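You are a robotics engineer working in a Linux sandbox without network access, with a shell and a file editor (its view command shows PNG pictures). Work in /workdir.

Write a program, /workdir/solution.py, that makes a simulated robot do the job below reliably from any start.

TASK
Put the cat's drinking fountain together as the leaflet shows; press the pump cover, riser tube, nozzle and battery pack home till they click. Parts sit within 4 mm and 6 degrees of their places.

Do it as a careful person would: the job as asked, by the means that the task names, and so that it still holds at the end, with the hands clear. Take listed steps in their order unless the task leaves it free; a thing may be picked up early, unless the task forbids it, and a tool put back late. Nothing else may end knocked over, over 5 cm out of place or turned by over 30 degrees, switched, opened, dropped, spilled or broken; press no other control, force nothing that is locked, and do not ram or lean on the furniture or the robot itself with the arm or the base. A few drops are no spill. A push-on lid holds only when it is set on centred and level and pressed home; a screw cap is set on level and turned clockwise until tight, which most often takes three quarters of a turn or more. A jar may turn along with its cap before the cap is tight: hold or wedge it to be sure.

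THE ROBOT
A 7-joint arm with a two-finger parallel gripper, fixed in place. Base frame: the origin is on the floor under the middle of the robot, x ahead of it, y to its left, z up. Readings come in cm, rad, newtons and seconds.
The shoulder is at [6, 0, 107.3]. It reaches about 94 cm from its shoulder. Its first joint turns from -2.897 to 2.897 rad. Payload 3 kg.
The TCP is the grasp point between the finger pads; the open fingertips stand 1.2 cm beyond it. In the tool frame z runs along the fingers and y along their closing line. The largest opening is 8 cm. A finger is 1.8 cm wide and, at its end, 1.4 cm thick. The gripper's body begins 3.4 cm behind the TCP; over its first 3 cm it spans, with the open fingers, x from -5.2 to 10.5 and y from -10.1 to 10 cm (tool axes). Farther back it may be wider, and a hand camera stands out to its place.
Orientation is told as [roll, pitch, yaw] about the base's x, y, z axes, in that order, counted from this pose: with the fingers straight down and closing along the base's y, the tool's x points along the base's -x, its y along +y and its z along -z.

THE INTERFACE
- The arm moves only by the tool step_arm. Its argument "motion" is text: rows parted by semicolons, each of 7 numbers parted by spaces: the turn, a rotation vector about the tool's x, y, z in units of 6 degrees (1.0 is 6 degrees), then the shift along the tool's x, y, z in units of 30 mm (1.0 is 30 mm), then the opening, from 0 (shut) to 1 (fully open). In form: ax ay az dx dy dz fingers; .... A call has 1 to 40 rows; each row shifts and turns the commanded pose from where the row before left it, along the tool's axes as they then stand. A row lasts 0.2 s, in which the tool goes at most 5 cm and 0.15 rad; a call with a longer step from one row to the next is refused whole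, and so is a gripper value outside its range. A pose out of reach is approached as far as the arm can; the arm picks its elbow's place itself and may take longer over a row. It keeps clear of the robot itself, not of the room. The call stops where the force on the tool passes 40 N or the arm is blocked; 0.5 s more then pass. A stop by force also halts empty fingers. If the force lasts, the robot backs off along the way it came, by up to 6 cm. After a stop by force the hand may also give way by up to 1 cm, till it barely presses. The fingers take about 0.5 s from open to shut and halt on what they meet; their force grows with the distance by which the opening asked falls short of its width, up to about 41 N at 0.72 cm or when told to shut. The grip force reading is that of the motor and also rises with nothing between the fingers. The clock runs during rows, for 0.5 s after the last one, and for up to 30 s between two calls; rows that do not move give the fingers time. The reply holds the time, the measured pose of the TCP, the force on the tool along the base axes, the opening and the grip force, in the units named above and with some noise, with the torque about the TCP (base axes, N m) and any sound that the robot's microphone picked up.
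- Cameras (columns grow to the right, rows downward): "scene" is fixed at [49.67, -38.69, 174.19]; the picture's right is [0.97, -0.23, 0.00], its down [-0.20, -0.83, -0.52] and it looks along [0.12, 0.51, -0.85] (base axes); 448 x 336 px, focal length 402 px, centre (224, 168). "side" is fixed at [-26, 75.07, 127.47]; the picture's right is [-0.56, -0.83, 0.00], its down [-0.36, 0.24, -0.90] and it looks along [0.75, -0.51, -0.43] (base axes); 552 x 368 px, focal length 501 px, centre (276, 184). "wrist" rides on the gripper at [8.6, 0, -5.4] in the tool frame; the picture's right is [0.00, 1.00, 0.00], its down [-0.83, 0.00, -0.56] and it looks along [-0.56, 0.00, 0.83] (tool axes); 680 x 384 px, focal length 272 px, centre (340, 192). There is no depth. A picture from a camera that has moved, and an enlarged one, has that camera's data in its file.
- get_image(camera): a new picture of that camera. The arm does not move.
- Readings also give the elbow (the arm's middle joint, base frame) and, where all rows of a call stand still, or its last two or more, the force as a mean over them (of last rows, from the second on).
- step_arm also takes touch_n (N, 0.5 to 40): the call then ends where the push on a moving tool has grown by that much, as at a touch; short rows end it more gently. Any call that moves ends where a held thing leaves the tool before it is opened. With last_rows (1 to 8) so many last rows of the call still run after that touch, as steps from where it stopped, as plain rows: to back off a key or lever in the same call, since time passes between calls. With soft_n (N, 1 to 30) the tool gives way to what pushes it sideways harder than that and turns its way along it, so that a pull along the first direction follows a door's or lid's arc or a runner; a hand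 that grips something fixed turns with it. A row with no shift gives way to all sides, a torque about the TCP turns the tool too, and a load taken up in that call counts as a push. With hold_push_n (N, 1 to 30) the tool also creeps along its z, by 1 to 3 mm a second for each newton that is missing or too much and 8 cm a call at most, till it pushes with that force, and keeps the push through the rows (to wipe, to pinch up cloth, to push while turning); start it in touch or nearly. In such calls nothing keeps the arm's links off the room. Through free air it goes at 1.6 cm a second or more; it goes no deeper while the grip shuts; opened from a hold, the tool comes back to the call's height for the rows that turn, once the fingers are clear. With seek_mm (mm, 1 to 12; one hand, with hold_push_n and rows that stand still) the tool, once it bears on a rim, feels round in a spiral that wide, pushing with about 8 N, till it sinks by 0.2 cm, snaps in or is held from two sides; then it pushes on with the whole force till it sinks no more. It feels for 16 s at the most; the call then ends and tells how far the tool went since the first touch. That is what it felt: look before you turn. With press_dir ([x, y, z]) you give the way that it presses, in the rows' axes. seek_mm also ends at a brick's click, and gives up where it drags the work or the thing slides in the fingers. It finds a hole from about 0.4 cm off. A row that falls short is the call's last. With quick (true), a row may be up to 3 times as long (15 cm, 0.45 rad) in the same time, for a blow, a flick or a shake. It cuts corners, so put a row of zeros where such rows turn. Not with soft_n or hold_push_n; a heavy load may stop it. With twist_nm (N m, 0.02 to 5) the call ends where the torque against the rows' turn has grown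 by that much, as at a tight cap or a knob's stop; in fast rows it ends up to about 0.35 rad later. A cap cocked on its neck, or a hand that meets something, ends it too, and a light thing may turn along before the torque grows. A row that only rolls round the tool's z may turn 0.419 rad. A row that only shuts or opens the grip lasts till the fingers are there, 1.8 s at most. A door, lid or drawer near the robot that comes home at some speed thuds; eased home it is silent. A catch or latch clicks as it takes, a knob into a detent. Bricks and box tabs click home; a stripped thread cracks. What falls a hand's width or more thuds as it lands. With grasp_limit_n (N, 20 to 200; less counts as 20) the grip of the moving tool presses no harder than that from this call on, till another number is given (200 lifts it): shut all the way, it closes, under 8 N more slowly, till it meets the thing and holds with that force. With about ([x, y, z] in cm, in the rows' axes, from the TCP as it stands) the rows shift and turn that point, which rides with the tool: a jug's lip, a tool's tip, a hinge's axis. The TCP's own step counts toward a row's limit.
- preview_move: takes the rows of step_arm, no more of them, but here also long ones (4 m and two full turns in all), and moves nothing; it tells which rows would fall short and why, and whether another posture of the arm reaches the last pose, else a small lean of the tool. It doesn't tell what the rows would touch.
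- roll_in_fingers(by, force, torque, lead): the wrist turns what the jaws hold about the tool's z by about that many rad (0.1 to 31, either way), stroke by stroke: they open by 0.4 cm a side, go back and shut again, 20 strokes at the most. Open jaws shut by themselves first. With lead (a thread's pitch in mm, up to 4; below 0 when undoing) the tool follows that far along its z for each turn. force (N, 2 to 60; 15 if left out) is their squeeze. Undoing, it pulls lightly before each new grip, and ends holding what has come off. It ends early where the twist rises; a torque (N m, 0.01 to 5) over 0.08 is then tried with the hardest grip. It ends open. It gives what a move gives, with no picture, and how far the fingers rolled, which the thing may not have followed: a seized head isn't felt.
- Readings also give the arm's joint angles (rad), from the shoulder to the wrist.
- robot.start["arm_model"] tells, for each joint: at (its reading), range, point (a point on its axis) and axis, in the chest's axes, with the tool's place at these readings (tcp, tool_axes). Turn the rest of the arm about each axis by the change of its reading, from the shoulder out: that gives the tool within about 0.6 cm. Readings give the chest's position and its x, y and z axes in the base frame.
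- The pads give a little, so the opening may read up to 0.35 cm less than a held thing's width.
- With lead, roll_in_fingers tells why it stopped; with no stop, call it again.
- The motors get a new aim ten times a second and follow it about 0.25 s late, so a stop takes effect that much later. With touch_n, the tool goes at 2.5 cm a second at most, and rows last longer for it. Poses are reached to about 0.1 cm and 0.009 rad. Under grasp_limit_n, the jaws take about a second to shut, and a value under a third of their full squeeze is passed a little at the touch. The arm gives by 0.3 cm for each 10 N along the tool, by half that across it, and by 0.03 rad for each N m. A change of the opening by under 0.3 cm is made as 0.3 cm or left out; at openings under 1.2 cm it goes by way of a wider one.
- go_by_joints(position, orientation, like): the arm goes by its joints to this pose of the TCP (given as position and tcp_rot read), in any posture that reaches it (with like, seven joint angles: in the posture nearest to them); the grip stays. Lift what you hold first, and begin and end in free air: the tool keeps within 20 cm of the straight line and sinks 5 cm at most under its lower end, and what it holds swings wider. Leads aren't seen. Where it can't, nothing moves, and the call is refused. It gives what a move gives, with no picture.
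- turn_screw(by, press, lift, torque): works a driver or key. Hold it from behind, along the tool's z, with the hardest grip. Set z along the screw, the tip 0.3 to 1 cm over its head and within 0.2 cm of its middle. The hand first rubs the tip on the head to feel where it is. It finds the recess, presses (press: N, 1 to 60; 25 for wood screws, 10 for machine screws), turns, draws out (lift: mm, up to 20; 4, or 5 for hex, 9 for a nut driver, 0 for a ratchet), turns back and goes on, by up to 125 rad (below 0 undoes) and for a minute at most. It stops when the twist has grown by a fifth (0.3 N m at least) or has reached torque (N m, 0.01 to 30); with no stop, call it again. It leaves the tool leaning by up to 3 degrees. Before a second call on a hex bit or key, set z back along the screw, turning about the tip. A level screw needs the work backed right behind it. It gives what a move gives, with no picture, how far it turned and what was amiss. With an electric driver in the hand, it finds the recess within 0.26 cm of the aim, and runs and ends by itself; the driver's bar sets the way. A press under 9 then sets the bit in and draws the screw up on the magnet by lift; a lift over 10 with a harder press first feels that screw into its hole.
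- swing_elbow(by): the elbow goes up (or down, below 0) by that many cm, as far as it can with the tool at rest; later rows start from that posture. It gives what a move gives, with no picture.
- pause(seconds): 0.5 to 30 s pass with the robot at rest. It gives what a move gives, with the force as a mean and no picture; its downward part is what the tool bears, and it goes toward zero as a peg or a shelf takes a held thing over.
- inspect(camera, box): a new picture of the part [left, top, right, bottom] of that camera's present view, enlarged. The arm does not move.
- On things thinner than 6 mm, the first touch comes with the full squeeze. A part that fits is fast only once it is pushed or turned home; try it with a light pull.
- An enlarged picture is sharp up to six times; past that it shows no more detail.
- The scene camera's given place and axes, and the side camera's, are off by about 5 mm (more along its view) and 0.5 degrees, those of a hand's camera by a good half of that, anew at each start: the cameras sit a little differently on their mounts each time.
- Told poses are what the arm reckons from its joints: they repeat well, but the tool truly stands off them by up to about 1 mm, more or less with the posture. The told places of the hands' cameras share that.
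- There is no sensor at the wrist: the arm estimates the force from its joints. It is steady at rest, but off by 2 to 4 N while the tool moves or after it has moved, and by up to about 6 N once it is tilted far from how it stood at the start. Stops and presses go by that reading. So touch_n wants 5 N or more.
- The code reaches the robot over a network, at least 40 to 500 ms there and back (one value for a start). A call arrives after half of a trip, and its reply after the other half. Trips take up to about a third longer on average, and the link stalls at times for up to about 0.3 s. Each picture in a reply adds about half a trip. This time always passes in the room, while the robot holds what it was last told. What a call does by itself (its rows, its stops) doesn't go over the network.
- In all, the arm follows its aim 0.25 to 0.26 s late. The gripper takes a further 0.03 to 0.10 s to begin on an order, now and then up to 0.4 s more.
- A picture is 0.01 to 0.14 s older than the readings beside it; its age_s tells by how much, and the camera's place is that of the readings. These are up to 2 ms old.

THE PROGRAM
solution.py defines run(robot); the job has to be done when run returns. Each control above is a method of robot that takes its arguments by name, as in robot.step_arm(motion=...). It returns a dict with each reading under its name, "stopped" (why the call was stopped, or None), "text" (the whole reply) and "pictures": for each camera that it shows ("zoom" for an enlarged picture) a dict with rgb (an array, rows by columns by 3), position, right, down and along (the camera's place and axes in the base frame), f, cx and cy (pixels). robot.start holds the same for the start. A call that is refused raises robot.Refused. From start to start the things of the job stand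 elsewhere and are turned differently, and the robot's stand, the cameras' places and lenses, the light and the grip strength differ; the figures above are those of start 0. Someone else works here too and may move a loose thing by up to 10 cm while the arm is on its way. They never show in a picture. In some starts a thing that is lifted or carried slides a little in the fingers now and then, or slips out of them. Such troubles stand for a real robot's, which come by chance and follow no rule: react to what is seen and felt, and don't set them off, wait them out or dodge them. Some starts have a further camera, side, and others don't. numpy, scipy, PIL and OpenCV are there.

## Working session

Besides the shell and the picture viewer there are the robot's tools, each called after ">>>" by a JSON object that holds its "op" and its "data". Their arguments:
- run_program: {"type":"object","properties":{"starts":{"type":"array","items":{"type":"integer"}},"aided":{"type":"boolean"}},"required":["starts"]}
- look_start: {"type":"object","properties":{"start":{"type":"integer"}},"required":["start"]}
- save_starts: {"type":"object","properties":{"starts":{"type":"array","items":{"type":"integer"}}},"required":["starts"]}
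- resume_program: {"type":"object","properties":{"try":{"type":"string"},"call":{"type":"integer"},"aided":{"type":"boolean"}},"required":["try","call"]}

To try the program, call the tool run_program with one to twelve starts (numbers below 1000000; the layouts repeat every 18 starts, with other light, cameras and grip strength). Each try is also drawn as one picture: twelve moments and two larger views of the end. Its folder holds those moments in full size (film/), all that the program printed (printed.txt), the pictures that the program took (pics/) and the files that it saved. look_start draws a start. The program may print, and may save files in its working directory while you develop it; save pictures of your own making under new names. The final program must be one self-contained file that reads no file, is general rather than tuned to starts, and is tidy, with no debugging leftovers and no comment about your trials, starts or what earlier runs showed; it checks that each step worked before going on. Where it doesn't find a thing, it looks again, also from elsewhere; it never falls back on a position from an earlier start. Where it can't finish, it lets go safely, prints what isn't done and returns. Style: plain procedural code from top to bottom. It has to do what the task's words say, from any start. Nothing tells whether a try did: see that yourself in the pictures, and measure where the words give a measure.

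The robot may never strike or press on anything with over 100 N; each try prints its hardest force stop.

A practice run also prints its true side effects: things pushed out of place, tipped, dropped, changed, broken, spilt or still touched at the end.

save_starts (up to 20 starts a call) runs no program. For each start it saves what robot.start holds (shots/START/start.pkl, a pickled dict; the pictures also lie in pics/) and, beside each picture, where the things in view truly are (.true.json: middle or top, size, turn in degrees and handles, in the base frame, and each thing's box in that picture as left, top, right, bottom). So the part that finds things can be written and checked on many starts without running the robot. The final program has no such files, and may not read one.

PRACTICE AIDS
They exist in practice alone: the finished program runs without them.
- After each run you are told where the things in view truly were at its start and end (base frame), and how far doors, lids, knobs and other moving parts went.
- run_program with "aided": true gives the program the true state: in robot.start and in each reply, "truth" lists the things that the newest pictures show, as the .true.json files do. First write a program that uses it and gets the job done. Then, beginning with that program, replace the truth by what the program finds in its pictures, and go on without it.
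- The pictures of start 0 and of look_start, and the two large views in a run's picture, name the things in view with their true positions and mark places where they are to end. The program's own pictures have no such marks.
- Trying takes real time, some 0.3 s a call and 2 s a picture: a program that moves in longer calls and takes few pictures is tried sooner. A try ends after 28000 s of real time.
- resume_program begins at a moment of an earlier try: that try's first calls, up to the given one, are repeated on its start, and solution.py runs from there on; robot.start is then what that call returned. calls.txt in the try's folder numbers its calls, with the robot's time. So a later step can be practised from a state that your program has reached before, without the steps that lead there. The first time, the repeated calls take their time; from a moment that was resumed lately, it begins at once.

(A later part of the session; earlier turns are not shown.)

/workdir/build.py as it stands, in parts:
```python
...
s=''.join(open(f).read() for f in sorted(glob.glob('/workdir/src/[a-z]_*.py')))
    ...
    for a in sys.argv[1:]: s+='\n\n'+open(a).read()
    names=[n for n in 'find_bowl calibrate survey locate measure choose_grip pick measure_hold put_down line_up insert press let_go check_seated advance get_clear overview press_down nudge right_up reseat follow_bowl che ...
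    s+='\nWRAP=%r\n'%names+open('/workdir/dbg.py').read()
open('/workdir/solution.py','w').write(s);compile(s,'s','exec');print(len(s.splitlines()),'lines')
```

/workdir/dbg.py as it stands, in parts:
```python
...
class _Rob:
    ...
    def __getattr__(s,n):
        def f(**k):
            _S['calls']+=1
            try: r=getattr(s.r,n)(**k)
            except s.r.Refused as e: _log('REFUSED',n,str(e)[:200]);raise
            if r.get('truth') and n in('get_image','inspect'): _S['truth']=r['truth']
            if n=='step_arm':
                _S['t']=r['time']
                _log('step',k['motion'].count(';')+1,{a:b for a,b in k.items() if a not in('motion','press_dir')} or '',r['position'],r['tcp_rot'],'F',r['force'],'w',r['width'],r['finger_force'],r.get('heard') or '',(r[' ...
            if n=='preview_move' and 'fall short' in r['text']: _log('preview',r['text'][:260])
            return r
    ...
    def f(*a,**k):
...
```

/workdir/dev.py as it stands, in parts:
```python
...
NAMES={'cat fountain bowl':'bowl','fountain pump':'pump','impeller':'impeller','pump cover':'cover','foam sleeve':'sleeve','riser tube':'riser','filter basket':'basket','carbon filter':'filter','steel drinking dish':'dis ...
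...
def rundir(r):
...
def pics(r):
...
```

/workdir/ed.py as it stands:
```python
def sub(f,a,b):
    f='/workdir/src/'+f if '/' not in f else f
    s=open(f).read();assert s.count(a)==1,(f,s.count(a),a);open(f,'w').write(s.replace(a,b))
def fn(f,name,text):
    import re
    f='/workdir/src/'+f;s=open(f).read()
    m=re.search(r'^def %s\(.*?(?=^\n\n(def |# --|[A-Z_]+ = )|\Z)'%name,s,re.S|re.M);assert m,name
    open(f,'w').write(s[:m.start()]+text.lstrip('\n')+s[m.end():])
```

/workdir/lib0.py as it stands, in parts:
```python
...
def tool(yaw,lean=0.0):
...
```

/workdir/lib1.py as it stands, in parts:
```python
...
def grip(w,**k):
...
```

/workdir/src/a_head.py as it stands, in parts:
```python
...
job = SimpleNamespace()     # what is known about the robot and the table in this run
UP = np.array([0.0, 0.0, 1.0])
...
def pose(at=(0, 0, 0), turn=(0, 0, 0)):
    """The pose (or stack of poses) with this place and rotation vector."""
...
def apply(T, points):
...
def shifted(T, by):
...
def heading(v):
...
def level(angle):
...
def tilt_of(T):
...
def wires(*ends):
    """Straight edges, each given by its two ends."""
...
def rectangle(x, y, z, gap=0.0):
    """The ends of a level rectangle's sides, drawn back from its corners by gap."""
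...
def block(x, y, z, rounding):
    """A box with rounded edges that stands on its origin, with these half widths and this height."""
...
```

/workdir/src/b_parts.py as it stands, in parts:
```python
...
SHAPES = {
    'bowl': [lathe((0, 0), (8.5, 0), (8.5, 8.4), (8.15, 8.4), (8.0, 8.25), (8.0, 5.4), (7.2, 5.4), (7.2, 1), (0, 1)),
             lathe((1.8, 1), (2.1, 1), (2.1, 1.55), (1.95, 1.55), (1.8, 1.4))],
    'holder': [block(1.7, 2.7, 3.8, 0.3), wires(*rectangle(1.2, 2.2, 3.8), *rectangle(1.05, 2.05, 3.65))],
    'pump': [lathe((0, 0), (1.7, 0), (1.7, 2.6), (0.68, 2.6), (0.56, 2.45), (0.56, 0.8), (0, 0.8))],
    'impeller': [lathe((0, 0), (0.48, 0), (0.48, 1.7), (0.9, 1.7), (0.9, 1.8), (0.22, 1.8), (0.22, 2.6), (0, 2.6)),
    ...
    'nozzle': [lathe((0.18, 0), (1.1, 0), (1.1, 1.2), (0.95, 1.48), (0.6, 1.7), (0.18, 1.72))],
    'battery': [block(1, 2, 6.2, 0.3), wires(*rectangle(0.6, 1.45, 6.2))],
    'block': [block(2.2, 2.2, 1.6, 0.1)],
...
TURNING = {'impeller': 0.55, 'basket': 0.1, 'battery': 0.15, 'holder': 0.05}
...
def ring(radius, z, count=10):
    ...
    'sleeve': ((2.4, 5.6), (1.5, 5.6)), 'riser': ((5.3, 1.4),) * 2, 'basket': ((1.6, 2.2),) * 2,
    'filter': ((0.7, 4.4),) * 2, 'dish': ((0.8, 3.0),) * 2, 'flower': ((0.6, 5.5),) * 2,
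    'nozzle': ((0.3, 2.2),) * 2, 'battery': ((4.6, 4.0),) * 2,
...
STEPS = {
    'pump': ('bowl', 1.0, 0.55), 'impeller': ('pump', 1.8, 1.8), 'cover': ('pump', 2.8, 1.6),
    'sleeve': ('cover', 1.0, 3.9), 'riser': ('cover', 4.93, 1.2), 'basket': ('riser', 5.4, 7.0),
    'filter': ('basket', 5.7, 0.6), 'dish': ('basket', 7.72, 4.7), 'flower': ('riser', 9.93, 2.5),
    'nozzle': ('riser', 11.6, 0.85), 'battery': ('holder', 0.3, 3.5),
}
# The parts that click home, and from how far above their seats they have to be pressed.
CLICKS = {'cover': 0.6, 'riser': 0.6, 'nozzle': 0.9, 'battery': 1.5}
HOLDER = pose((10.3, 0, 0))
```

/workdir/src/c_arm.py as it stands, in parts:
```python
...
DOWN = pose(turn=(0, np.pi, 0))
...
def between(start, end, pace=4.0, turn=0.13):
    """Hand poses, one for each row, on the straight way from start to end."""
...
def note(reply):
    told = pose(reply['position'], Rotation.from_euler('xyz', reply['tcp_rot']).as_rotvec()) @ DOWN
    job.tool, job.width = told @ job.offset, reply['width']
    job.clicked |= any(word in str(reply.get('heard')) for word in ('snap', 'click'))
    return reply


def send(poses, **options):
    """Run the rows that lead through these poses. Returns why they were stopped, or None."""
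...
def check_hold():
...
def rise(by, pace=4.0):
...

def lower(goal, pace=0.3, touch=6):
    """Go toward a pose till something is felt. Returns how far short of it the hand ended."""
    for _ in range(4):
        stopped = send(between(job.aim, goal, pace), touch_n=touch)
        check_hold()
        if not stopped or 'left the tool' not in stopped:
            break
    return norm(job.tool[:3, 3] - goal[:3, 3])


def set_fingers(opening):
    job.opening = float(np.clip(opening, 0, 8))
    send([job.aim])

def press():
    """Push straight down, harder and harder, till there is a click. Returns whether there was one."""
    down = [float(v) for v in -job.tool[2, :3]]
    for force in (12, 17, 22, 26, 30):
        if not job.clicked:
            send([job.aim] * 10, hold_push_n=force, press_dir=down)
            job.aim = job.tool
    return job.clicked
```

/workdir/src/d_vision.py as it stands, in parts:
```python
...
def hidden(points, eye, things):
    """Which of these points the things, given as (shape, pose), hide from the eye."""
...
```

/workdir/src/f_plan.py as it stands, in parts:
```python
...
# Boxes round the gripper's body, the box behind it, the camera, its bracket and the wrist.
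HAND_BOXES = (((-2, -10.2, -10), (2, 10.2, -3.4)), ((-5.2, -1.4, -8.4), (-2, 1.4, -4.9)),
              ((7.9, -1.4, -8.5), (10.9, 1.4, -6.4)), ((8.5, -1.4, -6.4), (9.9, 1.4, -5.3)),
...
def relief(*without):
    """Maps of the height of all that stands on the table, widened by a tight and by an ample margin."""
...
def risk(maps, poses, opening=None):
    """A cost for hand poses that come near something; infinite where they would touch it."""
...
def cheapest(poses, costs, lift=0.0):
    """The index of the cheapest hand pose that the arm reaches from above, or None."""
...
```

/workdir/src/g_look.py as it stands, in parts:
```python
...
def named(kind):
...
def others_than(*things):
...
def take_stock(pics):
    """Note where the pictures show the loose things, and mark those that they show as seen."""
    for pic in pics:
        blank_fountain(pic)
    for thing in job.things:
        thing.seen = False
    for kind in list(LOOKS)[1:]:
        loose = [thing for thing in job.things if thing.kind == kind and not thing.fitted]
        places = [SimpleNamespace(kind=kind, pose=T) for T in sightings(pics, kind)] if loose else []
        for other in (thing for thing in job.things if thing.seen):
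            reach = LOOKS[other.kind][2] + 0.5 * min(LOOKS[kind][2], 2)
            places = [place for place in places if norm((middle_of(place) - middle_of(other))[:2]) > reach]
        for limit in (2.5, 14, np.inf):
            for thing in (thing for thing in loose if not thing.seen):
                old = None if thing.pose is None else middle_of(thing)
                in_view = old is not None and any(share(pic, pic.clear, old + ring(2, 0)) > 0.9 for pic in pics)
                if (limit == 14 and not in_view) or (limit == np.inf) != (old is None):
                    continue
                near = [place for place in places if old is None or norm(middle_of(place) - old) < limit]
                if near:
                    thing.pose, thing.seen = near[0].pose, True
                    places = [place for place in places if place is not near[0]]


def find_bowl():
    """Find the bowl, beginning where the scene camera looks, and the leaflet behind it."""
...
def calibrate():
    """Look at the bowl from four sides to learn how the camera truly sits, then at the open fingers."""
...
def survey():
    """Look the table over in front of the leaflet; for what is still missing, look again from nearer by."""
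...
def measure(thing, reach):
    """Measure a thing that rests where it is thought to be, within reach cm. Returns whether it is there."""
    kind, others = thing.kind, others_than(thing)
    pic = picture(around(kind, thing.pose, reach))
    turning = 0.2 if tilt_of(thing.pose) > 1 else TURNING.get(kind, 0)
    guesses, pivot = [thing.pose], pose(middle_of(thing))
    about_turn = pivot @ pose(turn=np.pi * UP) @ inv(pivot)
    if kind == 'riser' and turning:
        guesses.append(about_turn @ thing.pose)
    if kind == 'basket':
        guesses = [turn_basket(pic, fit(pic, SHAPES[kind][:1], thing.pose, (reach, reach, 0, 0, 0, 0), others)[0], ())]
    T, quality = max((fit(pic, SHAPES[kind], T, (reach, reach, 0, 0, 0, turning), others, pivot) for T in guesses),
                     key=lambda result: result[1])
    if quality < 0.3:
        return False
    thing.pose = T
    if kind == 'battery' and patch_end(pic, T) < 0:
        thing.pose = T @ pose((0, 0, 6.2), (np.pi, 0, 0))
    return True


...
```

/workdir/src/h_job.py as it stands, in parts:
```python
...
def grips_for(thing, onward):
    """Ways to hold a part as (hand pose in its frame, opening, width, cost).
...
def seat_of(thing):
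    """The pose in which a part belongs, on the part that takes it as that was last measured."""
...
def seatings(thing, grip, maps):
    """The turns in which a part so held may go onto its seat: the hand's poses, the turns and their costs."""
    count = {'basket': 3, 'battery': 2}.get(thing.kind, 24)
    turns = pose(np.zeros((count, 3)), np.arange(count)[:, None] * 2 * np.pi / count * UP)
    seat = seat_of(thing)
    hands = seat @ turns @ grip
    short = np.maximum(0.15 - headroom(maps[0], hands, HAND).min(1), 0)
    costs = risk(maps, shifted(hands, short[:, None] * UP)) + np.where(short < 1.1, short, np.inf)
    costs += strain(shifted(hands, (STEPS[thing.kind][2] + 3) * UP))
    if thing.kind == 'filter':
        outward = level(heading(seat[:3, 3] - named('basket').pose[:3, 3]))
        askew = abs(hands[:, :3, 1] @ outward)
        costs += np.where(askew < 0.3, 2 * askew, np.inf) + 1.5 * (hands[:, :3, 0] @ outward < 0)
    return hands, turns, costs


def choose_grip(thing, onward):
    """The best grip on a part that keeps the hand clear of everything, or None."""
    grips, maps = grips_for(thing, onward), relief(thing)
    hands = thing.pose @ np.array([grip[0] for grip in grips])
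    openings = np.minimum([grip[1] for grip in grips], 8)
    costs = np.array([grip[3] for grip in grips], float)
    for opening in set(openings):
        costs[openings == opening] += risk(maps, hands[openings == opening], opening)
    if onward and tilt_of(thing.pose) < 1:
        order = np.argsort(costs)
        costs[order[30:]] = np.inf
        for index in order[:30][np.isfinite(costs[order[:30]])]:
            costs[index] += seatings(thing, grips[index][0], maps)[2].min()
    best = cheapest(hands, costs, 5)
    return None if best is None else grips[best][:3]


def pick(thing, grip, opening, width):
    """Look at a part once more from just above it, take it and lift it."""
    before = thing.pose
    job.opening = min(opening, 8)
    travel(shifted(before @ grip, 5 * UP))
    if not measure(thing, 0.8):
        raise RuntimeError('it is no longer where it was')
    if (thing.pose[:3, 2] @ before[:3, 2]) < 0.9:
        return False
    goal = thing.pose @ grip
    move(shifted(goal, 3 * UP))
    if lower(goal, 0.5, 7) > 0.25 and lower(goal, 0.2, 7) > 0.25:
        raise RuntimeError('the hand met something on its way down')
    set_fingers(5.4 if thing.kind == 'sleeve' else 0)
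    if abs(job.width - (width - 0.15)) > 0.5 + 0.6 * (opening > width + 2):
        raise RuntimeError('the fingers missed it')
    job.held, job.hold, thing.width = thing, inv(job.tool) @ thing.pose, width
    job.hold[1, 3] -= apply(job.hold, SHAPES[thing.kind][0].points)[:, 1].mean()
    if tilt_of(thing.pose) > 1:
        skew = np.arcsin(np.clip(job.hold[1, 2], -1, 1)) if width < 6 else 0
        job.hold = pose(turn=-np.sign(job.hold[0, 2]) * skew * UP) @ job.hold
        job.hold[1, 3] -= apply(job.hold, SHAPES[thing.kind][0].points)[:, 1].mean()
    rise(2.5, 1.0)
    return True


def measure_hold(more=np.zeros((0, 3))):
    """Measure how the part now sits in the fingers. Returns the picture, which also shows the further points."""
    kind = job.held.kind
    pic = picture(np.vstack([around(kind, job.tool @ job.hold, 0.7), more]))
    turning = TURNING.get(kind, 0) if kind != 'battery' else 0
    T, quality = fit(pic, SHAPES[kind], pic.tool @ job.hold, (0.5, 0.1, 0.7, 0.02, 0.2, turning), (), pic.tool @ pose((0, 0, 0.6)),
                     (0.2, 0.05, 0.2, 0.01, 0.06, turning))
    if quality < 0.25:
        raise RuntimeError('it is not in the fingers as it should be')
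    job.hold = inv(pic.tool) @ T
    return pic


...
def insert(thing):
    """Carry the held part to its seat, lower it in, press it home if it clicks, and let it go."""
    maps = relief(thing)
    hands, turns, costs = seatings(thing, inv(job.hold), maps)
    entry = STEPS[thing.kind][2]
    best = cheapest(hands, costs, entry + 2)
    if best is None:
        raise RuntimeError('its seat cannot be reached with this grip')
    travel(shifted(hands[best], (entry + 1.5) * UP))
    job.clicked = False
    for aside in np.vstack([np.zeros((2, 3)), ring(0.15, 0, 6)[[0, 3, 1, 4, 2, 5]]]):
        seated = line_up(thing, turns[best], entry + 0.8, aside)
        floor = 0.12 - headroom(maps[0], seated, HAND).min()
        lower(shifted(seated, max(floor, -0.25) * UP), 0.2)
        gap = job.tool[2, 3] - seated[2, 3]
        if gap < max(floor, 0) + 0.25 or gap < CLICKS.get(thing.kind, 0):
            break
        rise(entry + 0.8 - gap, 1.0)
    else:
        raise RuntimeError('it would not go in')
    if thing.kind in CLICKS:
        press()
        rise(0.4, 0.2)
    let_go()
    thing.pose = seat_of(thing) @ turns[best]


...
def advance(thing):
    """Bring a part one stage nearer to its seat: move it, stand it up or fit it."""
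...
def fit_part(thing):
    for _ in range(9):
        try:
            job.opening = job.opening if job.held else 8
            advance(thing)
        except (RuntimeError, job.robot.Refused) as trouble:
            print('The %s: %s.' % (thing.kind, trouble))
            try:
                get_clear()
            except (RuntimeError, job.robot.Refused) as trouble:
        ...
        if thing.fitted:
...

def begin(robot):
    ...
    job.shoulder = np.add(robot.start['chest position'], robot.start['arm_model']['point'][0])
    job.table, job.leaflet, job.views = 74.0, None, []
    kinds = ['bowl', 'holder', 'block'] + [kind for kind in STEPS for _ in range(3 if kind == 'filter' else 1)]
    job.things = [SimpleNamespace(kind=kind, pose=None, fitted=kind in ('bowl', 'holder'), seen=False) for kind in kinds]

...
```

```bash
cd /workdir; python3 lg.py 16.0 185 232 | grep -E "fit|T\{|step 1 " | cut -c1-130; python3 - <<'EOF'
exec(open('/workdir/dev.py').read())
P=pics('16.0')
for i in range(45,55):
    print(i,[(NAMES[t['name']],t['centre'],t['tilt']) for t in P[i]['truth'] if NAMES[t['name']] in('riser','basket','bowl')],[(f['kind'],f['T'][:2,3].round(2)) for f in P[i]['fits']][-1:])
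EOF
grep -n -E "40 N|passe|blocked" runs/016_start5/log.txt | cut -c1-200
```

```text
192 step 1 [58.71 26.12 85.88] [-0.005 -0.005 0.508] F [1.5 0.0 0.4] w 2.64 0.1
195 step 1 [58.63 26.06 92.38] [-0.005 -0.005 0.51] F [1.4 -0.4 0.5] w 7.94 0.0
196 fit#44 riser q0.76 d [-0.12 -0.03 0.04] [-0.3 0 0 ] ERR [-0.15 -0.08 0.04] tilt 0.3/0
196 fit#44 riser q0.66 d [0.02 0.04 0 ] [0 0 -0.] ERR [-0.13 -0.07 -0.01] tilt 0.0/0
199 step 1 [40.74 57.89 98.51] [0.0 0.31 1.028] F [1.3 1.2 0.1] w 7.94 0.1
201 fit#46 basket q0.86 d [-0.2 0.08 0 ] [0 0 0.] ERR [-0.05 -0.02 0.01] tilt 0.0/0
201 fit#46 basket q0.65 d [-0.01 0 0 ] [0 0 -0.2] ERR [-0.06 -0.02 0.01] tilt 0.0/0
204 fit#47 basket q0.83 d [-0.01 0.05 0 ] [0 0 0.] ERR [-0.07 0.03 0.01] tilt 0.0/0
204 fit#47 basket q0.63 d [0 0 -0.] [0 0 -0.1] ERR [-0.07 0.03 0.01] tilt 0.0/0
205 step 1 [41.8 59.49 79.79] [0.004 0.005 -0.007] F [0.7 1.1 0.3] w 3.67 0.1
206 step 6 T{7} [41.75 59.58 76.77] [0.004 0.005 -0.007] F [-0.6 -1.1 -0.1] w 3.67 0.2
207 step 1 [41.74 59.58 76.79] [0.002 0.005 -0.007] F [-0.5 -0.8 -0.1] w 2.13 40.5
212 step 1 [58.34 25.92 90.7] [-0.002 0.009 0.52] F [1.0 -0.3 -1.2] w 2.11 41.3
213 fit#48 basket q0.67 d [ 0.01 0 -0.02] [ 0.2 0 -0.2] ERR [-0.1 -0.01 0.07] tilt 0.4/0
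214 step 1 [58.35 26.01 90.01] [0.004 0.002 0.52] F [1.0 -0.4 -0.6] w 2.11 41.1
215 step 35 T{6} [58.42 26.01 85.88] [0.004 0.002 0.52] F [2.3 0.2 -2.1] w 2.11 41.0 STOP 25: touch
217 fit#49 basket q0.68 d [0 0 0.] [ 0 0 -0.] ERR [-0.04 0.04 -0.0] tilt 0.1/0
218 step 1 [58.38 25.98 89.92] [0.005 0.002 0.511] F [0.9 0.9 -2.2] w 2.11 40.4
219 step 34 T{6} [58.4 26.06 89.04] [0.005 0.002 0.511] F [1.0 0.9 -2.1] w 2.11 41.1 STOP 7: touch
220 step 1 [58.43 25.98 90.03] [0.01 0.009 0.509] F [1.0 0.5 -2.1] w 2.11 40.4
221 fit#50 basket q0.67 d [0 0 0.] [ 0 0 0.] ERR [-0.1 0.07 0.0] tilt 0.4/1
222 step 1 [58.55 25.97 90.1] [0.01 0.007 0.509] F [0.6 0.8 -2.1] w 2.11 41.3
223 fit#51 basket q0.68 d [0 0 0.] [ 0 0 0.] ERR [-0.1 0.07 -0.01] tilt 0.4/1
224 step 1 [58.53 25.99 90.0] [0.011 0.009 0.52] F [0.7 0.8 -1.7] w 2.11 41.3
225 step 35 T{6} [58.53 26.04 89.18] [0.011 0.009 0.518] F [1.1 0.7 -0.4] w 2.11 40.6 STOP 8: touch
226 step 1 [58.49 25.95 89.86] [0.011 0.009 0.518] F [1.0 1.1 -0.9] w 2.11 40.9
227 fit#52 basket q0.67 d [ 0 0 -0.] [0 0 -0.] ERR [-0.14 -0.0 0.05] tilt 0.4/1
228 step 1 [58.34 25.98 90.0] [0.005 0.002 0.518] F [1.7 0.1 -1.2] w 2.11 41.2
229 fit#53 basket q0.68 d [ 0 0 0.] [0 0 -0.] ERR [-0.09 0.05 0.03] tilt 0.1/0
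230 step 1 [58.33 25.98 89.99] [0.005 0.002 0.518] F [1.7 -0.1 -1.4] w 2.11 41.1
231 step 35 T{6} [58.32 25.98 83.35] [0.005 0.002 0.518] F [4.9 0.0 0.1] w 2.11 40.8
232 step 1 [58.29 25.98 83.28] [0.005 0.002 0.518] F [1.2 -0.1 -0.7] w 3.41 0.0
45 [('bowl', [59.8, 24.8, 78.2], 0), ('basket', [41.8, 59.5, 75.7], 0), ('riser', [58.5, 26.1, 82.7], 0)] []
46 [('bowl', [59.8, 24.8, 78.2], 0), ('basket', [41.8, 59.5, 75.7], 0), ('riser', [58.5, 26.1, 82.7], 0)] [('basket', array([41.74, 59.48]))]
47 [('bowl', [59.8, 24.8, 78.2], 0), ('basket', [41.8, 59.5, 75.7], 0), ('riser', [58.5, 26.1, 82.7], 0)] [('basket', array([41.73, 59.53]))]
48 [('bowl', [59.8, 24.8, 78.2], 0), ('basket', [58.4, 26.0, 89.6], 0), ('riser', [58.5, 26.1, 82.7], 0)] [('basket', array([58.3 , 25.98]))]
49 [('bowl', [59.8, 24.8, 78.2], 0), ('basket', [58.4, 26.0, 88.9], 0), ('riser', [58.6, 25.9, 84.0], 2)] [('basket', array([58.37, 26.04]))]
50 [('bowl', [59.8, 24.8, 78.2], 0), ('basket', [58.5, 26.0, 89.0], 1), ('riser', [58.6, 26.0, 84.1], 1)] [('basket', array([58.39, 26.08]))]
51 [('bowl', [59.8, 24.8, 78.2], 0), ('basket', [58.6, 26.0, 89.0], 1), ('riser', [58.7, 26.0, 84.1], 1)] [('basket', array([58.49, 26.07]))]
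52 [('bowl', [59.8, 24.8, 78.2], 0), ('basket', [58.6, 26.0, 88.8], 1), ('riser', [58.5, 26.1, 82.7], 0)] [('basket', array([58.45, 26.  ]))]
53 [('bowl', [59.8, 24.8, 78.2], 0), ('basket', [58.4, 26.0, 88.9], 0), ('riser', [58.5, 26.1, 82.7], 0)] [('basket', array([58.31, 26.05]))]
54 [('bowl', [59.8, 24.8, 78.2], 0), ('basket', [58.5, 26.1, 81.1], 0), ('riser', [58.5, 26.1, 82.7], 0)] [('basket', array([58.4 , 26.09]))]
550: 362  414.5   step 29 {'touch_n': 6} [19.95, 56.04, 83.84] [0.003, -0.169, 1.327] F [0.1, -2.2, -0.7] w 2.94 23.8  stopped in row 29: the force on the tool passed its limit at 55 N (the readings a
```

```bash
cd /workdir; python3 - <<'EOF'
exec(open('/workdir/dev.py').read())
import re
for r in ['15','16.0','16.2','16.3','16.4','16.5']:
    cur='';B=[t for k,t,f in pics(r)[-1]['things'] if k=='bowl'][0][:3,3];n=0
    for l in open(rundir(r)+'/log.txt'):
        if '>advance' in l: cur=l.split()[-1];n=0
        if cur=='filter' and "'touch_n': 6" in l and n<2:
            n+=1
            p,a=[np.array(eval(x)) for x in re.findall(r'\[.*?\]',l)[:2]];T=pose(p,Rotation.from_euler('xyz',a).as_rotvec())@DOWN
            print(r,p[2],'riser top in tool',apply(inv(T),(B+12.45*UP)[None])[0].round(2),'STOP' if 'stopped' in l else '')
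EOF
```

```text
15 81.52 riser top in tool [ 4.71 -0.01 -4.9 ] STOP
15 81.52 riser top in tool [ 4.71 -0.01 -4.91] STOP
15 81.9 riser top in tool [ 4.59  0.09 -4.57] STOP
15 81.94 riser top in tool [ 4.7   0.05 -4.45] STOP
16.0 81.85 riser top in tool [-4.58  0.02 -4.56] 
16.0 81.89 riser top in tool [-4.36  0.01 -4.54] 
16.0 81.58 riser top in tool [ 4.64 -0.03 -4.88] 
16.2 81.77 riser top in tool [ 4.35 -0.04 -4.68] STOP
16.2 81.83 riser top in tool [-4.75  0.11 -4.52] 
16.2 81.86 riser top in tool [-4.5  -0.16 -4.5 ] STOP
16.3 81.9 riser top in tool [-4.56 -0.34 -4.48] 
16.3 81.62 riser top in tool [ 4.33 -0.06 -4.86] STOP
16.3 81.9 riser top in tool [-4.69 -0.13 -4.47] 
16.4 81.71 riser top in tool [ 4.45  0.05 -4.82] 
16.4 81.94 riser top in tool [-4.48 -0.06 -4.53] 
16.4 82.05 riser top in tool [-4.46  0.11 -4.47] STOP
16.4 82.02 riser top in tool [-4.51  0.11 -4.46] STOP
16.5 81.7 riser top in tool [ 4.52  0.04 -4.76] STOP
16.5 81.99 riser top in tool [-4.55  0.07 -4.46] 
16.5 81.96 riser top in tool [-4.55  0.07 -4.49] 
16.5 81.95 riser top in tool [-4.55  0.09 -4.5 ] STOP
```

```bash
cd /workdir; python3 - <<'EOF'
exec(open('/workdir/ed.py').read())
sub('b_parts.py',"[block(1.7, 2.7, 3.8, 0.3), wires(*rectangle(1.2, 2.2, 3.8), *rectangle(1.05, 2.05, 3.65))]","[block(1.7, 2.8, 3.6, 0.4), wires(*rectangle(1.17, 2.17, 3.6), *rectangle(1.05, 2.05, 3.48))]")
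sub('b_parts.py',"[block(1, 2, 6.2, 0.3), wires(*rectangle(0.6, 1.45, 6.2))]","[block(1, 2, 6.18, 0.3), wires(*rectangle(0.6, 1.4, 6.2))]")
sub('b_parts.py',"pose((10.3, 0, 0))","pose((10.4, 0, 0))")
sub('b_parts.py',"'filter': ((0.7, 4.4),) * 2","'filter': ((0.85, 4.4), (0.5, 4.4))")
sub('b_parts.py',"('holder', 0.3, 3.5)","('holder', 0.3, 3.3)")
sub('b_parts.py',"'battery': 1.5}","'battery': 2.6}")
sub('f_plan.py',"((-5.2, -1.4, -8.4), (-2, 1.4, -4.9))","((-5.2, -1.4, -8.4), (-2, 1.4, -4.45))")
fn('c_arm.py','lower','''
def lower(goal, pace=0.3, touch=6):
    """Go toward a pose till something holds the hand up. Returns how far short of it the hand ended."""
    short = np.inf
    for _ in range(6):
        stopped = send(between(job.aim, goal, pace), touch_n=touch)
        check_hold()
        before, short = short, norm(job.tool[:3, 3] - goal[:3, 3])
        if not stopped or short < 0.15 or (before - short < 0.12 and 'left the tool' not in stopped):
            break
    return short
''')
sub('h_job.py',"if lower(goal, 0.5, 7) > 0.25 and lower(goal, 0.2, 7) > 0.25:","if lower(goal, 0.5, 7) > 0.3:")
sub('h_job.py',"turning = TURNING.get(kind, 0) if kind != 'battery' else 0\n","turning = TURNING.get(kind, 0)\n")
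sub('h_job.py',"np.where(short < 1.1, short, np.inf)","np.where(short < 1.1, 2.5 * short, np.inf)")
sub('h_job.py',"lower(shifted(seated, max(floor, -0.25) * UP), 0.2)","lower(shifted(seated, max(floor, 0.05) * UP), 0.2)")
sub('h_job.py',"if gap < max(floor, 0) + 0.25 or","if gap < max(floor, 0.05) + 0.25 or")
fn('h_job.py','choose_grip','''
def choose_grip(thing, onward):
    """The best grip on a part that keeps the hand clear of everything and the part in view, or None."""
    grips, maps = grips_for(thing, onward), relief(thing)
    hands = thing.pose @ np.array([grip[0] for grip in grips])
    openings = np.minimum([grip[1] for grip in grips], 8)
    costs = np.array([grip[3] for grip in grips]) + job.random.uniform(0, 0.7 * thing.mishaps, len(grips))
    for opening in set(openings):
        costs[openings == opening] += risk(maps, hands[openings == opening], opening)
    order = np.argsort(costs)
    costs[order[40:]] = np.inf
    points = apply(thing.pose, SHAPES[thing.kind][0].points[::10])
    for index in order[:40][np.isfinite(costs[order[:40]])]:
        costs[index] += 4 * hidden(points, (hands[index] @ job.mount)[:3, 3] + 5 * UP, others_than(thing)).mean()
        if onward and tilt_of(thing.pose) < 1:
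            costs[index] += seatings(thing, grips[index][0], maps)[2].min()
    best = cheapest(hands, costs, 5)
    return None if best is None else grips[best][:3]
''')
sub('h_job.py',"""            print('The %s: %s.' % (thing.kind, trouble))
""","""            print('The %s: %s.' % (thing.kind, trouble))
            thing.mishaps += 1
""")
sub('h_job.py',"seen=False) for kind in kinds]","seen=False, mishaps=0)\n                  for kind in kinds]")
sub('h_job.py',"job.table, job.leaflet, job.views = 74.0, None, []","job.table, job.leaflet, job.views, job.random = 74.0, None, [], np.random.default_rng(0)")
sub('g_look.py',"""                    thing.pose, thing.seen = near[0].pose, True
""","""                    reverse = kind == 'battery' and old is not None and near[0].pose[:3, 2] @ thing.pose[:3, 2] < 0
                    thing.pose, thing.seen = near[0].pose @ END_FOR_END if reverse else near[0].pose, True
""")
sub('g_look.py',"T @ pose((0, 0, 6.2), (np.pi, 0, 0))","T @ END_FOR_END")
sub('b_parts.py',"HOLDER = pose","END_FOR_END = pose((0, 0, 6.2), (np.pi, 0, 0))      # the battery the other way round\nHOLDER = pose")
EOF
cat > x_bat.py <<'EOF'
def run(robot):
    begin(robot);find_bowl();calibrate();survey()
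    b=named('battery')
    for _ in range(5):
        job.opening=8;advance(b)
        if b.fitted: break
EOF
python3 build.py x_bat.py
```

```text
1354 lines
```

>>> {"op": "run_program", "data": {"starts": [0,2,4], "aided": true}}

```text
start 0: the program ran to its end; ended at 164 s after 105 calls; force stops 0; side effects: none; picture: runs/018_start0/film.png
truly, at the start (base frame, cm): cat fountain bowl middle [59.8, 24.8, 78.2], turned -45.0 degrees; fountain pump middle [46.7, 36.2, 75.3], turned 128.0 degrees; impeller middle [37.1, 40.9, 75.3], turned -83.0 degrees; foam sleeve middle [32.5, 49.1, 75.7], turned -138.0 degrees; filter basket middle [41.8, 59.5, 75.7], turned 44.0 degrees; carbon filter middle [49.4, 8.5, 74.8], turned 63.0 degrees; carbon filter middle [66.6, 0.7, 74.8], turned 65.0 degrees; carbon filter middle [70.5, 9.5, 74.8], turned -153.0 degrees; steel drinking dish middle [88.8, 14.0, 75.1], turned -29.0 degrees; flower spout middle [74.4, -5.2, 74.8], turned -25.0 degrees; pump cover middle [46.9, 16.8, 75.6], turned 134.0 degrees; riser tube middle [38.7, 21.7, 74.9], turned -172.0 degrees; nozzle middle [76.3, 27.5, 74.8], turned -49.0 degrees; battery pack middle [56.1, -2.9, 75.0], turned -145.0 degrees
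truly, at the end (base frame, cm): cat fountain bowl middle [59.8, 24.7, 78.2], turned -45.0 degrees; fountain pump middle [46.7, 36.2, 75.3], turned 128.0 degrees; impeller middle [37.1, 40.9, 75.3], turned -83.0 degrees; foam sleeve middle [32.5, 49.1, 75.7], turned -138.0 degrees; filter basket middle [41.8, 59.5, 75.7], turned 44.0 degrees; carbon filter middle [49.4, 8.5, 74.8], turned 63.0 degrees; carbon filter middle [66.6, 0.7, 74.8], turned 65.0 degrees; carbon filter middle [70.5, 9.5, 74.8], turned -153.0 degrees; steel drinking dish middle [88.8, 14.0, 75.1], turned -29.0 degrees; flower spout middle [74.4, -5.2, 74.8], turned -25.0 degrees; pump cover middle [46.9, 16.8, 75.6], turned 134.0 degrees; riser tube middle [38.7, 21.7, 74.9], turned -172.0 degrees; nozzle middle [76.3, 27.5, 74.8], turned -49.0 degrees; battery pack middle [65.9, 18.6, 78.1], turned -45.0 degrees; fountain leaflet middle [77.8, 50.8, 87.3], turned -46.0 degrees; small drying block middle [33.4, 34.2, 74.8], turned -45.0 degrees
Traceback (most recent call last):
  File "solution.py", line 1351, in run
    try: _run(_Rob(robot))
         ~~~~^^^^^^^^^^^^^
  File "solution.py", line 1289, in run
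    job.opening=8;advance(b)
                  ~~~~~~~^^^
  File "solution.py", line 1318, in f
    try: r=g(*a,**k)
           ~^^^^^^^^
  File "solution.py", line 1223, in advance
    raise RuntimeError('it does not sit home')
RuntimeError: it does not sit home

calls 105 pics 26 cpu 13 t 163.4

start 2: the program ran to its end; ended at 146 s after 123 calls; force stops 0; side effects: none; picture: runs/018_start2/film.png
truly, at the start (base frame, cm): cat fountain bowl middle [49.9, -24.4, 78.2], turned -90.0 degrees; fountain pump middle [47.3, 7.9, 75.3], turned -15.0 degrees; impeller middle [47.4, -0.9, 75.3], turned 99.0 degrees; foam sleeve middle [35.0, -10.6, 75.7], turned -13.0 degrees; filter basket middle [59.4, -2.1, 75.7], turned 90.0 degrees; carbon filter middle [34.0, -48.7, 74.8], turned 32.0 degrees; carbon filter middle [62.8, -44.9, 74.8], turned 43.0 degrees; carbon filter middle [33.0, -60.4, 74.8], turned -59.0 degrees; steel drinking dish middle [49.0, -51.1, 75.1], turned 179.0 degrees; flower spout middle [32.3, -37.3, 74.8], turned -167.0 degrees; pump cover middle [53.5, 14.8, 75.6], turned -23.0 degrees; riser tube middle [44.0, -7.5, 74.9], turned 125.0 degrees; nozzle middle [32.9, -26.6, 74.8], turned -174.0 degrees; battery pack middle [64.1, -61.0, 75.0], turned 157.0 degrees; small drying block middle [37.8, 0.5, 74.8], turned -90.0 degrees
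truly, at the end (base frame, cm): cat fountain bowl middle [49.9, -24.4, 78.2], turned -90.0 degrees; fountain pump middle [47.3, 7.9, 75.3], turned -15.0 degrees; impeller middle [47.4, -0.9, 75.3], turned 99.0 degrees; foam sleeve middle [35.0, -10.6, 75.7], turned -13.0 degrees; filter basket middle [59.4, -2.1, 75.7], turned 90.0 degrees; carbon filter middle [34.0, -48.7, 74.8], turned 32.0 degrees; carbon filter middle [62.8, -44.9, 74.8], turned 43.0 degrees; carbon filter middle [33.0, -60.4, 74.8], turned -59.0 degrees; steel drinking dish middle [49.0, -51.1, 75.1], turned 179.0 degrees; flower spout middle [32.3, -37.3, 74.8], turned -167.0 degrees; pump cover middle [53.5, 14.8, 75.6], turned -23.0 degrees; riser tube middle [44.0, -7.5, 74.9], turned 125.0 degrees; nozzle middle [32.9, -26.6, 74.8], turned -174.0 degrees; battery pack middle [49.9, -33.1, 78.1], turned -90.0 degrees; fountain leaflet middle [81.1, -34.0, 87.3], turned -90.0 degrees; small drying block middle [37.8, 0.5, 74.8], turned -90.0 degrees
Traceback (most recent call last):
  File "solution.py", line 1351, in run
    try: _run(_Rob(robot))
         ~~~~^^^^^^^^^^^^^
  File "solution.py", line 1289, in run
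    job.opening=8;advance(b)
                  ~~~~~~~^^^
  File "solution.py", line 1318, in f
    try: r=g(*a,**k)
           ~^^^^^^^^
  File "solution.py", line 1223, in advance
    raise RuntimeError('it does not sit home')
RuntimeError: it does not sit home

calls 123 pics 30 cpu 15 t 145.4

start 4: the program ran to its end; ended at 74 s after 55 calls; force stops 0; side effects: none; picture: runs/018_start4/film.png
truly, at the start (base frame, cm): cat fountain bowl middle [11.3, 58.8, 78.2], turned 7.0 degrees; fountain pump middle [41.1, 52.0, 75.3], turned 2.0 degrees; impeller middle [30.5, 48.8, 75.3], turned -179.0 degrees; foam sleeve middle [21.7, 43.3, 75.7], turned -109.0 degrees; filter basket middle [-13.4, 61.8, 75.7], turned 123.0 degrees; carbon filter middle [36.9, 67.4, 74.8], turned -93.0 degrees; carbon filter middle [40.8, 45.9, 74.8], turned 17.0 degrees; carbon filter middle [65.5, 45.2, 74.8], turned 106.0 degrees; steel drinking dish middle [58.1, 65.8, 75.1], turned 4.0 degrees; flower spout middle [50.3, 40.8, 74.8], turned -78.0 degrees; pump cover middle [-6.6, 38.6, 75.6], turned -18.0 degrees; riser tube middle [7.0, 37.6, 74.9], turned 151.0 degrees; nozzle middle [42.1, 35.5, 74.8], turned -9.0 degrees; battery pack middle [71.2, 59.1, 75.0], turned 87.0 degrees
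truly, at the end (base frame, cm): cat fountain bowl middle [11.3, 58.8, 78.2], turned 7.0 degrees; fountain pump middle [41.1, 52.0, 75.3], turned 2.0 degrees; impeller middle [30.5, 48.8, 75.3], turned -179.0 degrees; foam sleeve middle [21.7, 43.3, 75.7], turned -109.0 degrees; filter basket middle [-13.4, 61.8, 75.7], turned 123.0 degrees; carbon filter middle [36.9, 67.4, 74.8], turned -93.0 degrees; carbon filter middle [40.8, 45.9, 74.8], turned 17.0 degrees; carbon filter middle [65.5, 45.2, 74.8], turned 106.0 degrees; steel drinking dish middle [58.1, 65.8, 75.1], turned 4.0 degrees; flower spout middle [50.3, 40.8, 74.8], turned -78.0 degrees; pump cover middle [-6.6, 38.6, 75.6], turned -18.0 degrees; riser tube middle [7.0, 37.6, 74.9], turned 151.0 degrees; nozzle middle [42.1, 35.5, 74.8], turned -9.0 degrees; battery pack middle [28.3, 67.1, 75.0], turned -99.0 degrees; fountain leaflet middle [25.2, 84.3, 87.3], turned -2.0 degrees; small drying block middle [4.5, 42.8, 74.8], turned 0.0 degrees
Traceback (most recent call last):
  File "solution.py", line 1351, in run
    try: _run(_Rob(robot))
         ~~~~^^^^^^^^^^^^^
  File "solution.py", line 1289, in run
    job.opening=8;advance(b)
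                  ~~~~~~~^^^
  File "solution.py", line 1318, in f
    try: r=g(*a,**k)
           ~^^^^^^^^
  File "solution.py", line 1219, in advance
    put_down(LYING[thing.kind] if lying and not onward else np.eye(4))
    ~~~~~~~~^^^^^^^^^^^^^^^^^^^^^^^^^^^^^^^^^^^^^^^^^^^^^^^^^^^^^^^^^^
  File "solution.py", line 1318, in f
    try: r=g(*a,**k)
           ~^^^^^^^^
  File "solution.py", line 1127, in put_down
    travel(shifted(hands[best], 3 * UP))
    ~~~~~~^^^^^^^^^^^^^^^^^^^^^^^^^^^^^^
  File "solution.py", line 704, in travel
    move(corner)
    ~~~~^^^^^^^^
  File "solution.py", line 283, in move
    check_hold()
    ~~~~~~~~~~^^
  File "solution.py", line 276, in check_hold
    raise RuntimeError('it slipped out of the fingers')
RuntimeError: it slipped out of the fingers

calls 55 pics 17 cpu 10 t 74.3
```

```bash
cd /workdir; python3 lg.py 18.0 86 105 | cut -c1-140; echo; python3 lg.py 18.2 105 123 'P\{|T\{|fit' | cut -c1-140; echo; python3 lg.py 18.4 44 56 | cut -c1-150
```

```text
86 step 16 [65.83 18.63 90.16] [-0.002 -0.007 -0.775] F [1.2 0.7 -0.4] w 3.96 40.5
87 step 2 [65.82 18.69 84.8] [0.0 -0.007 -0.773] F [0.3 1.0 -0.2] w 3.96 41.2
88 fit#24 battery q0.54 d [ 0.03 -0.01 -0.01] [ 0.1 -0.1 -0.3] ERR [-0.03 -0.01 0.01] tilt 0.4/0
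88 fit#24 holder q0.00 d [0 0 0.] [0 0 0.]
89 step 1 [65.91 18.51 84.17] [0.007 -0.002 -0.782] F [0.6 0.0 -0.1] w 3.96 41.2
90 step 21 T{6} [65.9 18.64 82.37] [0.007 -0.002 -0.782] F [0.5 1.3 2.3] w 3.96 40.7 STOP 13: touch
91 step 12 T{6} [65.91 18.63 81.61] [0.012 0.0 -0.782] F [0.9 0.4 0.2] w 3.96 41.2 STOP 7: touch
92 step 8 T{6} [65.92 18.67 81.62] [0.005 -0.003 -0.782] F [1.2 0.5 0.5] w 3.96 40.8 STOP 3: touch
92 >press
93 step 10 P{12} [65.92 18.65 81.5] [0.005 -0.002 -0.782] F [-2.7 0.8 11.3] w 3.96 41.2
94 step 10 P{17} [65.93 18.66 81.45] [0.005 -0.002 -0.78] F [-4.3 0.1 16.2] w 3.96 40.7
95 step 10 P{22} [65.94 18.67 80.72] [0.005 -0.003 -0.78] F [-11.0 -3.6 23.5] w 3.96 40.9 snap
96 step 3 [65.93 18.66 80.72] [0.007 -0.004 -0.78] F [-5.3 -0.1 12.8] w 3.96 41.0
97 step 3 [65.95 18.67 80.73] [0.002 -0.004 -0.78] F [-3.0 0.1 6.0] w 3.96 40.8
98 step 2 [65.93 18.65 80.73] [0.005 -0.004 -0.78] F [0.4 1.8 -1.8] w 3.96 41.5
99 step 2 [65.86 18.6 80.99] [0.0 0.0 -0.78] F [-1.9 1.3 -6.2] w 3.96 40.8
100 step 1 [65.91 18.56 81.06] [0.0 0.002 -0.78] F [0.4 0.5 0.4] w 5.26 0.1
101 step 3 [65.93 18.54 83.73] [0.0 0.002 -0.78] F [0.9 0.2 -0.9] w 5.26 0.2
102 step 1 [65.85 18.68 83.48] [0.0 0.002 -0.78] F [0.5 0.0 -0.4] w 5.26 0.1
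103 step 2 [65.85 18.7 87.44] [0.0 0.002 -0.78] F [1.3 -0.4 -0.8] w 5.26 0.1
103 >check_seated battery
104 step 1 [65.86 18.66 87.48] [0.0 0.002 -0.78] F [1.1 -0.7 -0.7] w 8.01 0.2
105 fit#25 battery q0.84 d [-0.09 -0.11 0.71] [0.4 0.5 0.2] ERR [-0.09 -0.0 0.04] tilt 0.6/1
105 ! it does not sit home
105 Traceback (most recent call last):

105 fit#28 battery q0.59 d [0.03 0 0.02] [0 0.5 -0.8] ERR [-0.08 0.05 0.01] tilt 0.7/1
105 fit#28 holder q0.00 d [0 0 0.] [0 0 0.]
123 fit#29 battery q0.70 d [-0.08 -0.38 0.36] [ 0.1 0.5 -0.3] ERR [-0.12 -0.25 -0.38] tilt 0.5/1

44 fit#15 battery q0.80 d [-0.06 -0.14 0 ] [0 0 -0.2] ERR [0.07 0.0 0.05] tilt 90.0/90
45 step 1 [71.18 57.4 78.94] [0.003 0.703 -1.914] F [-0.2 2.6 -2.8] w 6.31 0.2
46 step 1 [71.07 57.5 78.69] [0.003 0.701 -1.916] F [-1.4 1.0 -2.2] w 6.31 0.1
47 step 6 T{7} [71.06 57.5 75.73] [0.002 0.701 -1.916] F [1.1 2.7 -1.2] w 6.31 0.1
48 step 1 [71.09 57.46 75.72] [0.0 0.694 -1.918] F [-0.9 2.7 -1.7] w 4.0 28.1
49 step 3 [71.09 57.45 78.13] [-0.009 0.695 -1.925] F [1.6 1.4 -2.3] w 4.0 28.1
50 step 1 [71.07 57.46 78.29] [-0.003 0.703 -1.922] F [-0.7 1.6 -1.6] w 4.0 28.1
51 step 2 [70.98 57.43 82.31] [0.005 0.7 -1.916] F [0.0 1.7 -2.1] w 4.0 27.6
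52 fit#16 battery q0.53 d [0.28 0.11 0.24] [0 0.8 2.3] ERR [0.12 0.0 -0.01] tilt 93.3/90
52 >put_down
54 step 1 [71.03 57.46 82.89] [0.008 0.7 -1.915] F [0.2 2.0 -2.8] w 4.0 27.7
55 step 36 [36.95 58.66 82.82] [0.522 0.379 0.647] F [0.4 2.2 -0.8] w 0.0 20.8 STOP 33: the held thing left the tool
55 ! it slipped out of the fingers
55 ! it slipped out of the fingers
55 Traceback (most recent call last):
```

```bash
cd /workdir; python3 - <<'EOF'
exec(open('/workdir/ed.py').read())
sub('b_parts.py',"('holder', 0.3, 3.3)","('holder', 1.0, 2.6)")
sub('b_parts.py',"'battery': 2.6}","'battery': 1.4}")
sub('c_arm.py',"job.tool, job.width = told @ job.offset, reply['width']","job.tool, job.width, job.force = told @ job.offset, reply['width'], reply['force']")
fn('c_arm.py','press','''
def press():
    """Push straight down, harder and harder, till there is a click; then take the push off again."""
    down = [float(v) for v in -job.tool[2, :3]]
    for force in (12, 17, 22, 26, 30, 30):
        if not job.clicked:
            send([job.aim] * 10, hold_push_n=force, press_dir=down)
    for _ in range(5):
        if job.force[2] > 4:
            send([shifted(job.aim, 0.03 * (job.force[2] - 1) * UP)])
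    job.aim = job.tool
''')
sub('h_job.py',"""        press()
        rise(0.4, 0.2)
""","""        press()
""")
sub('h_job.py',"""        outward = level(heading(seat[:3, 3] - named('basket').pose[:3, 3]))
        askew = abs(hands[:, :3, 1] @ outward)
        costs += np.where(askew < 0.3, 2 * askew, np.inf) + 1.5 * (hands[:, :3, 0] @ outward < 0)
""","""        askew = abs(hands[:, :3, 1] @ level(heading(seat[:3, 3] - named('basket').pose[:3, 3])))
        costs += np.where(askew < 0.3, 2 * askew, np.inf)
    for index in np.flatnonzero(np.isfinite(costs)) if thing.kind in ('filter', 'battery') else ():
        eye = (hands[index] @ job.mount)[:3, 3] + (entry + 1) * UP
        costs[index] += 2 * hidden(apply(seat, ring(2.0, entry + 1)), eye, others_than(thing)).mean()
""")
sub('h_job.py',"""    seat = seat_of(thing)
    hands = seat @ turns @ grip""","""    seat, entry = seat_of(thing), STEPS[thing.kind][2]
    hands = seat @ turns @ grip""")
sub('h_job.py',"(STEPS[thing.kind][2] + 3) * UP))","(entry + 3) * UP))")
s=open('/workdir/dbg.py').read()
s=s.replace("if r.get('truth') and n in('get_image','inspect'): _S['truth']=r['truth']","""if r.get('truth') and n in('get_image','inspect'):
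                _S['truth']=r['truth']""")
open('/workdir/dbg.py','w').write(s)
EOF
python3 build.py
```

```text
1350 lines
```

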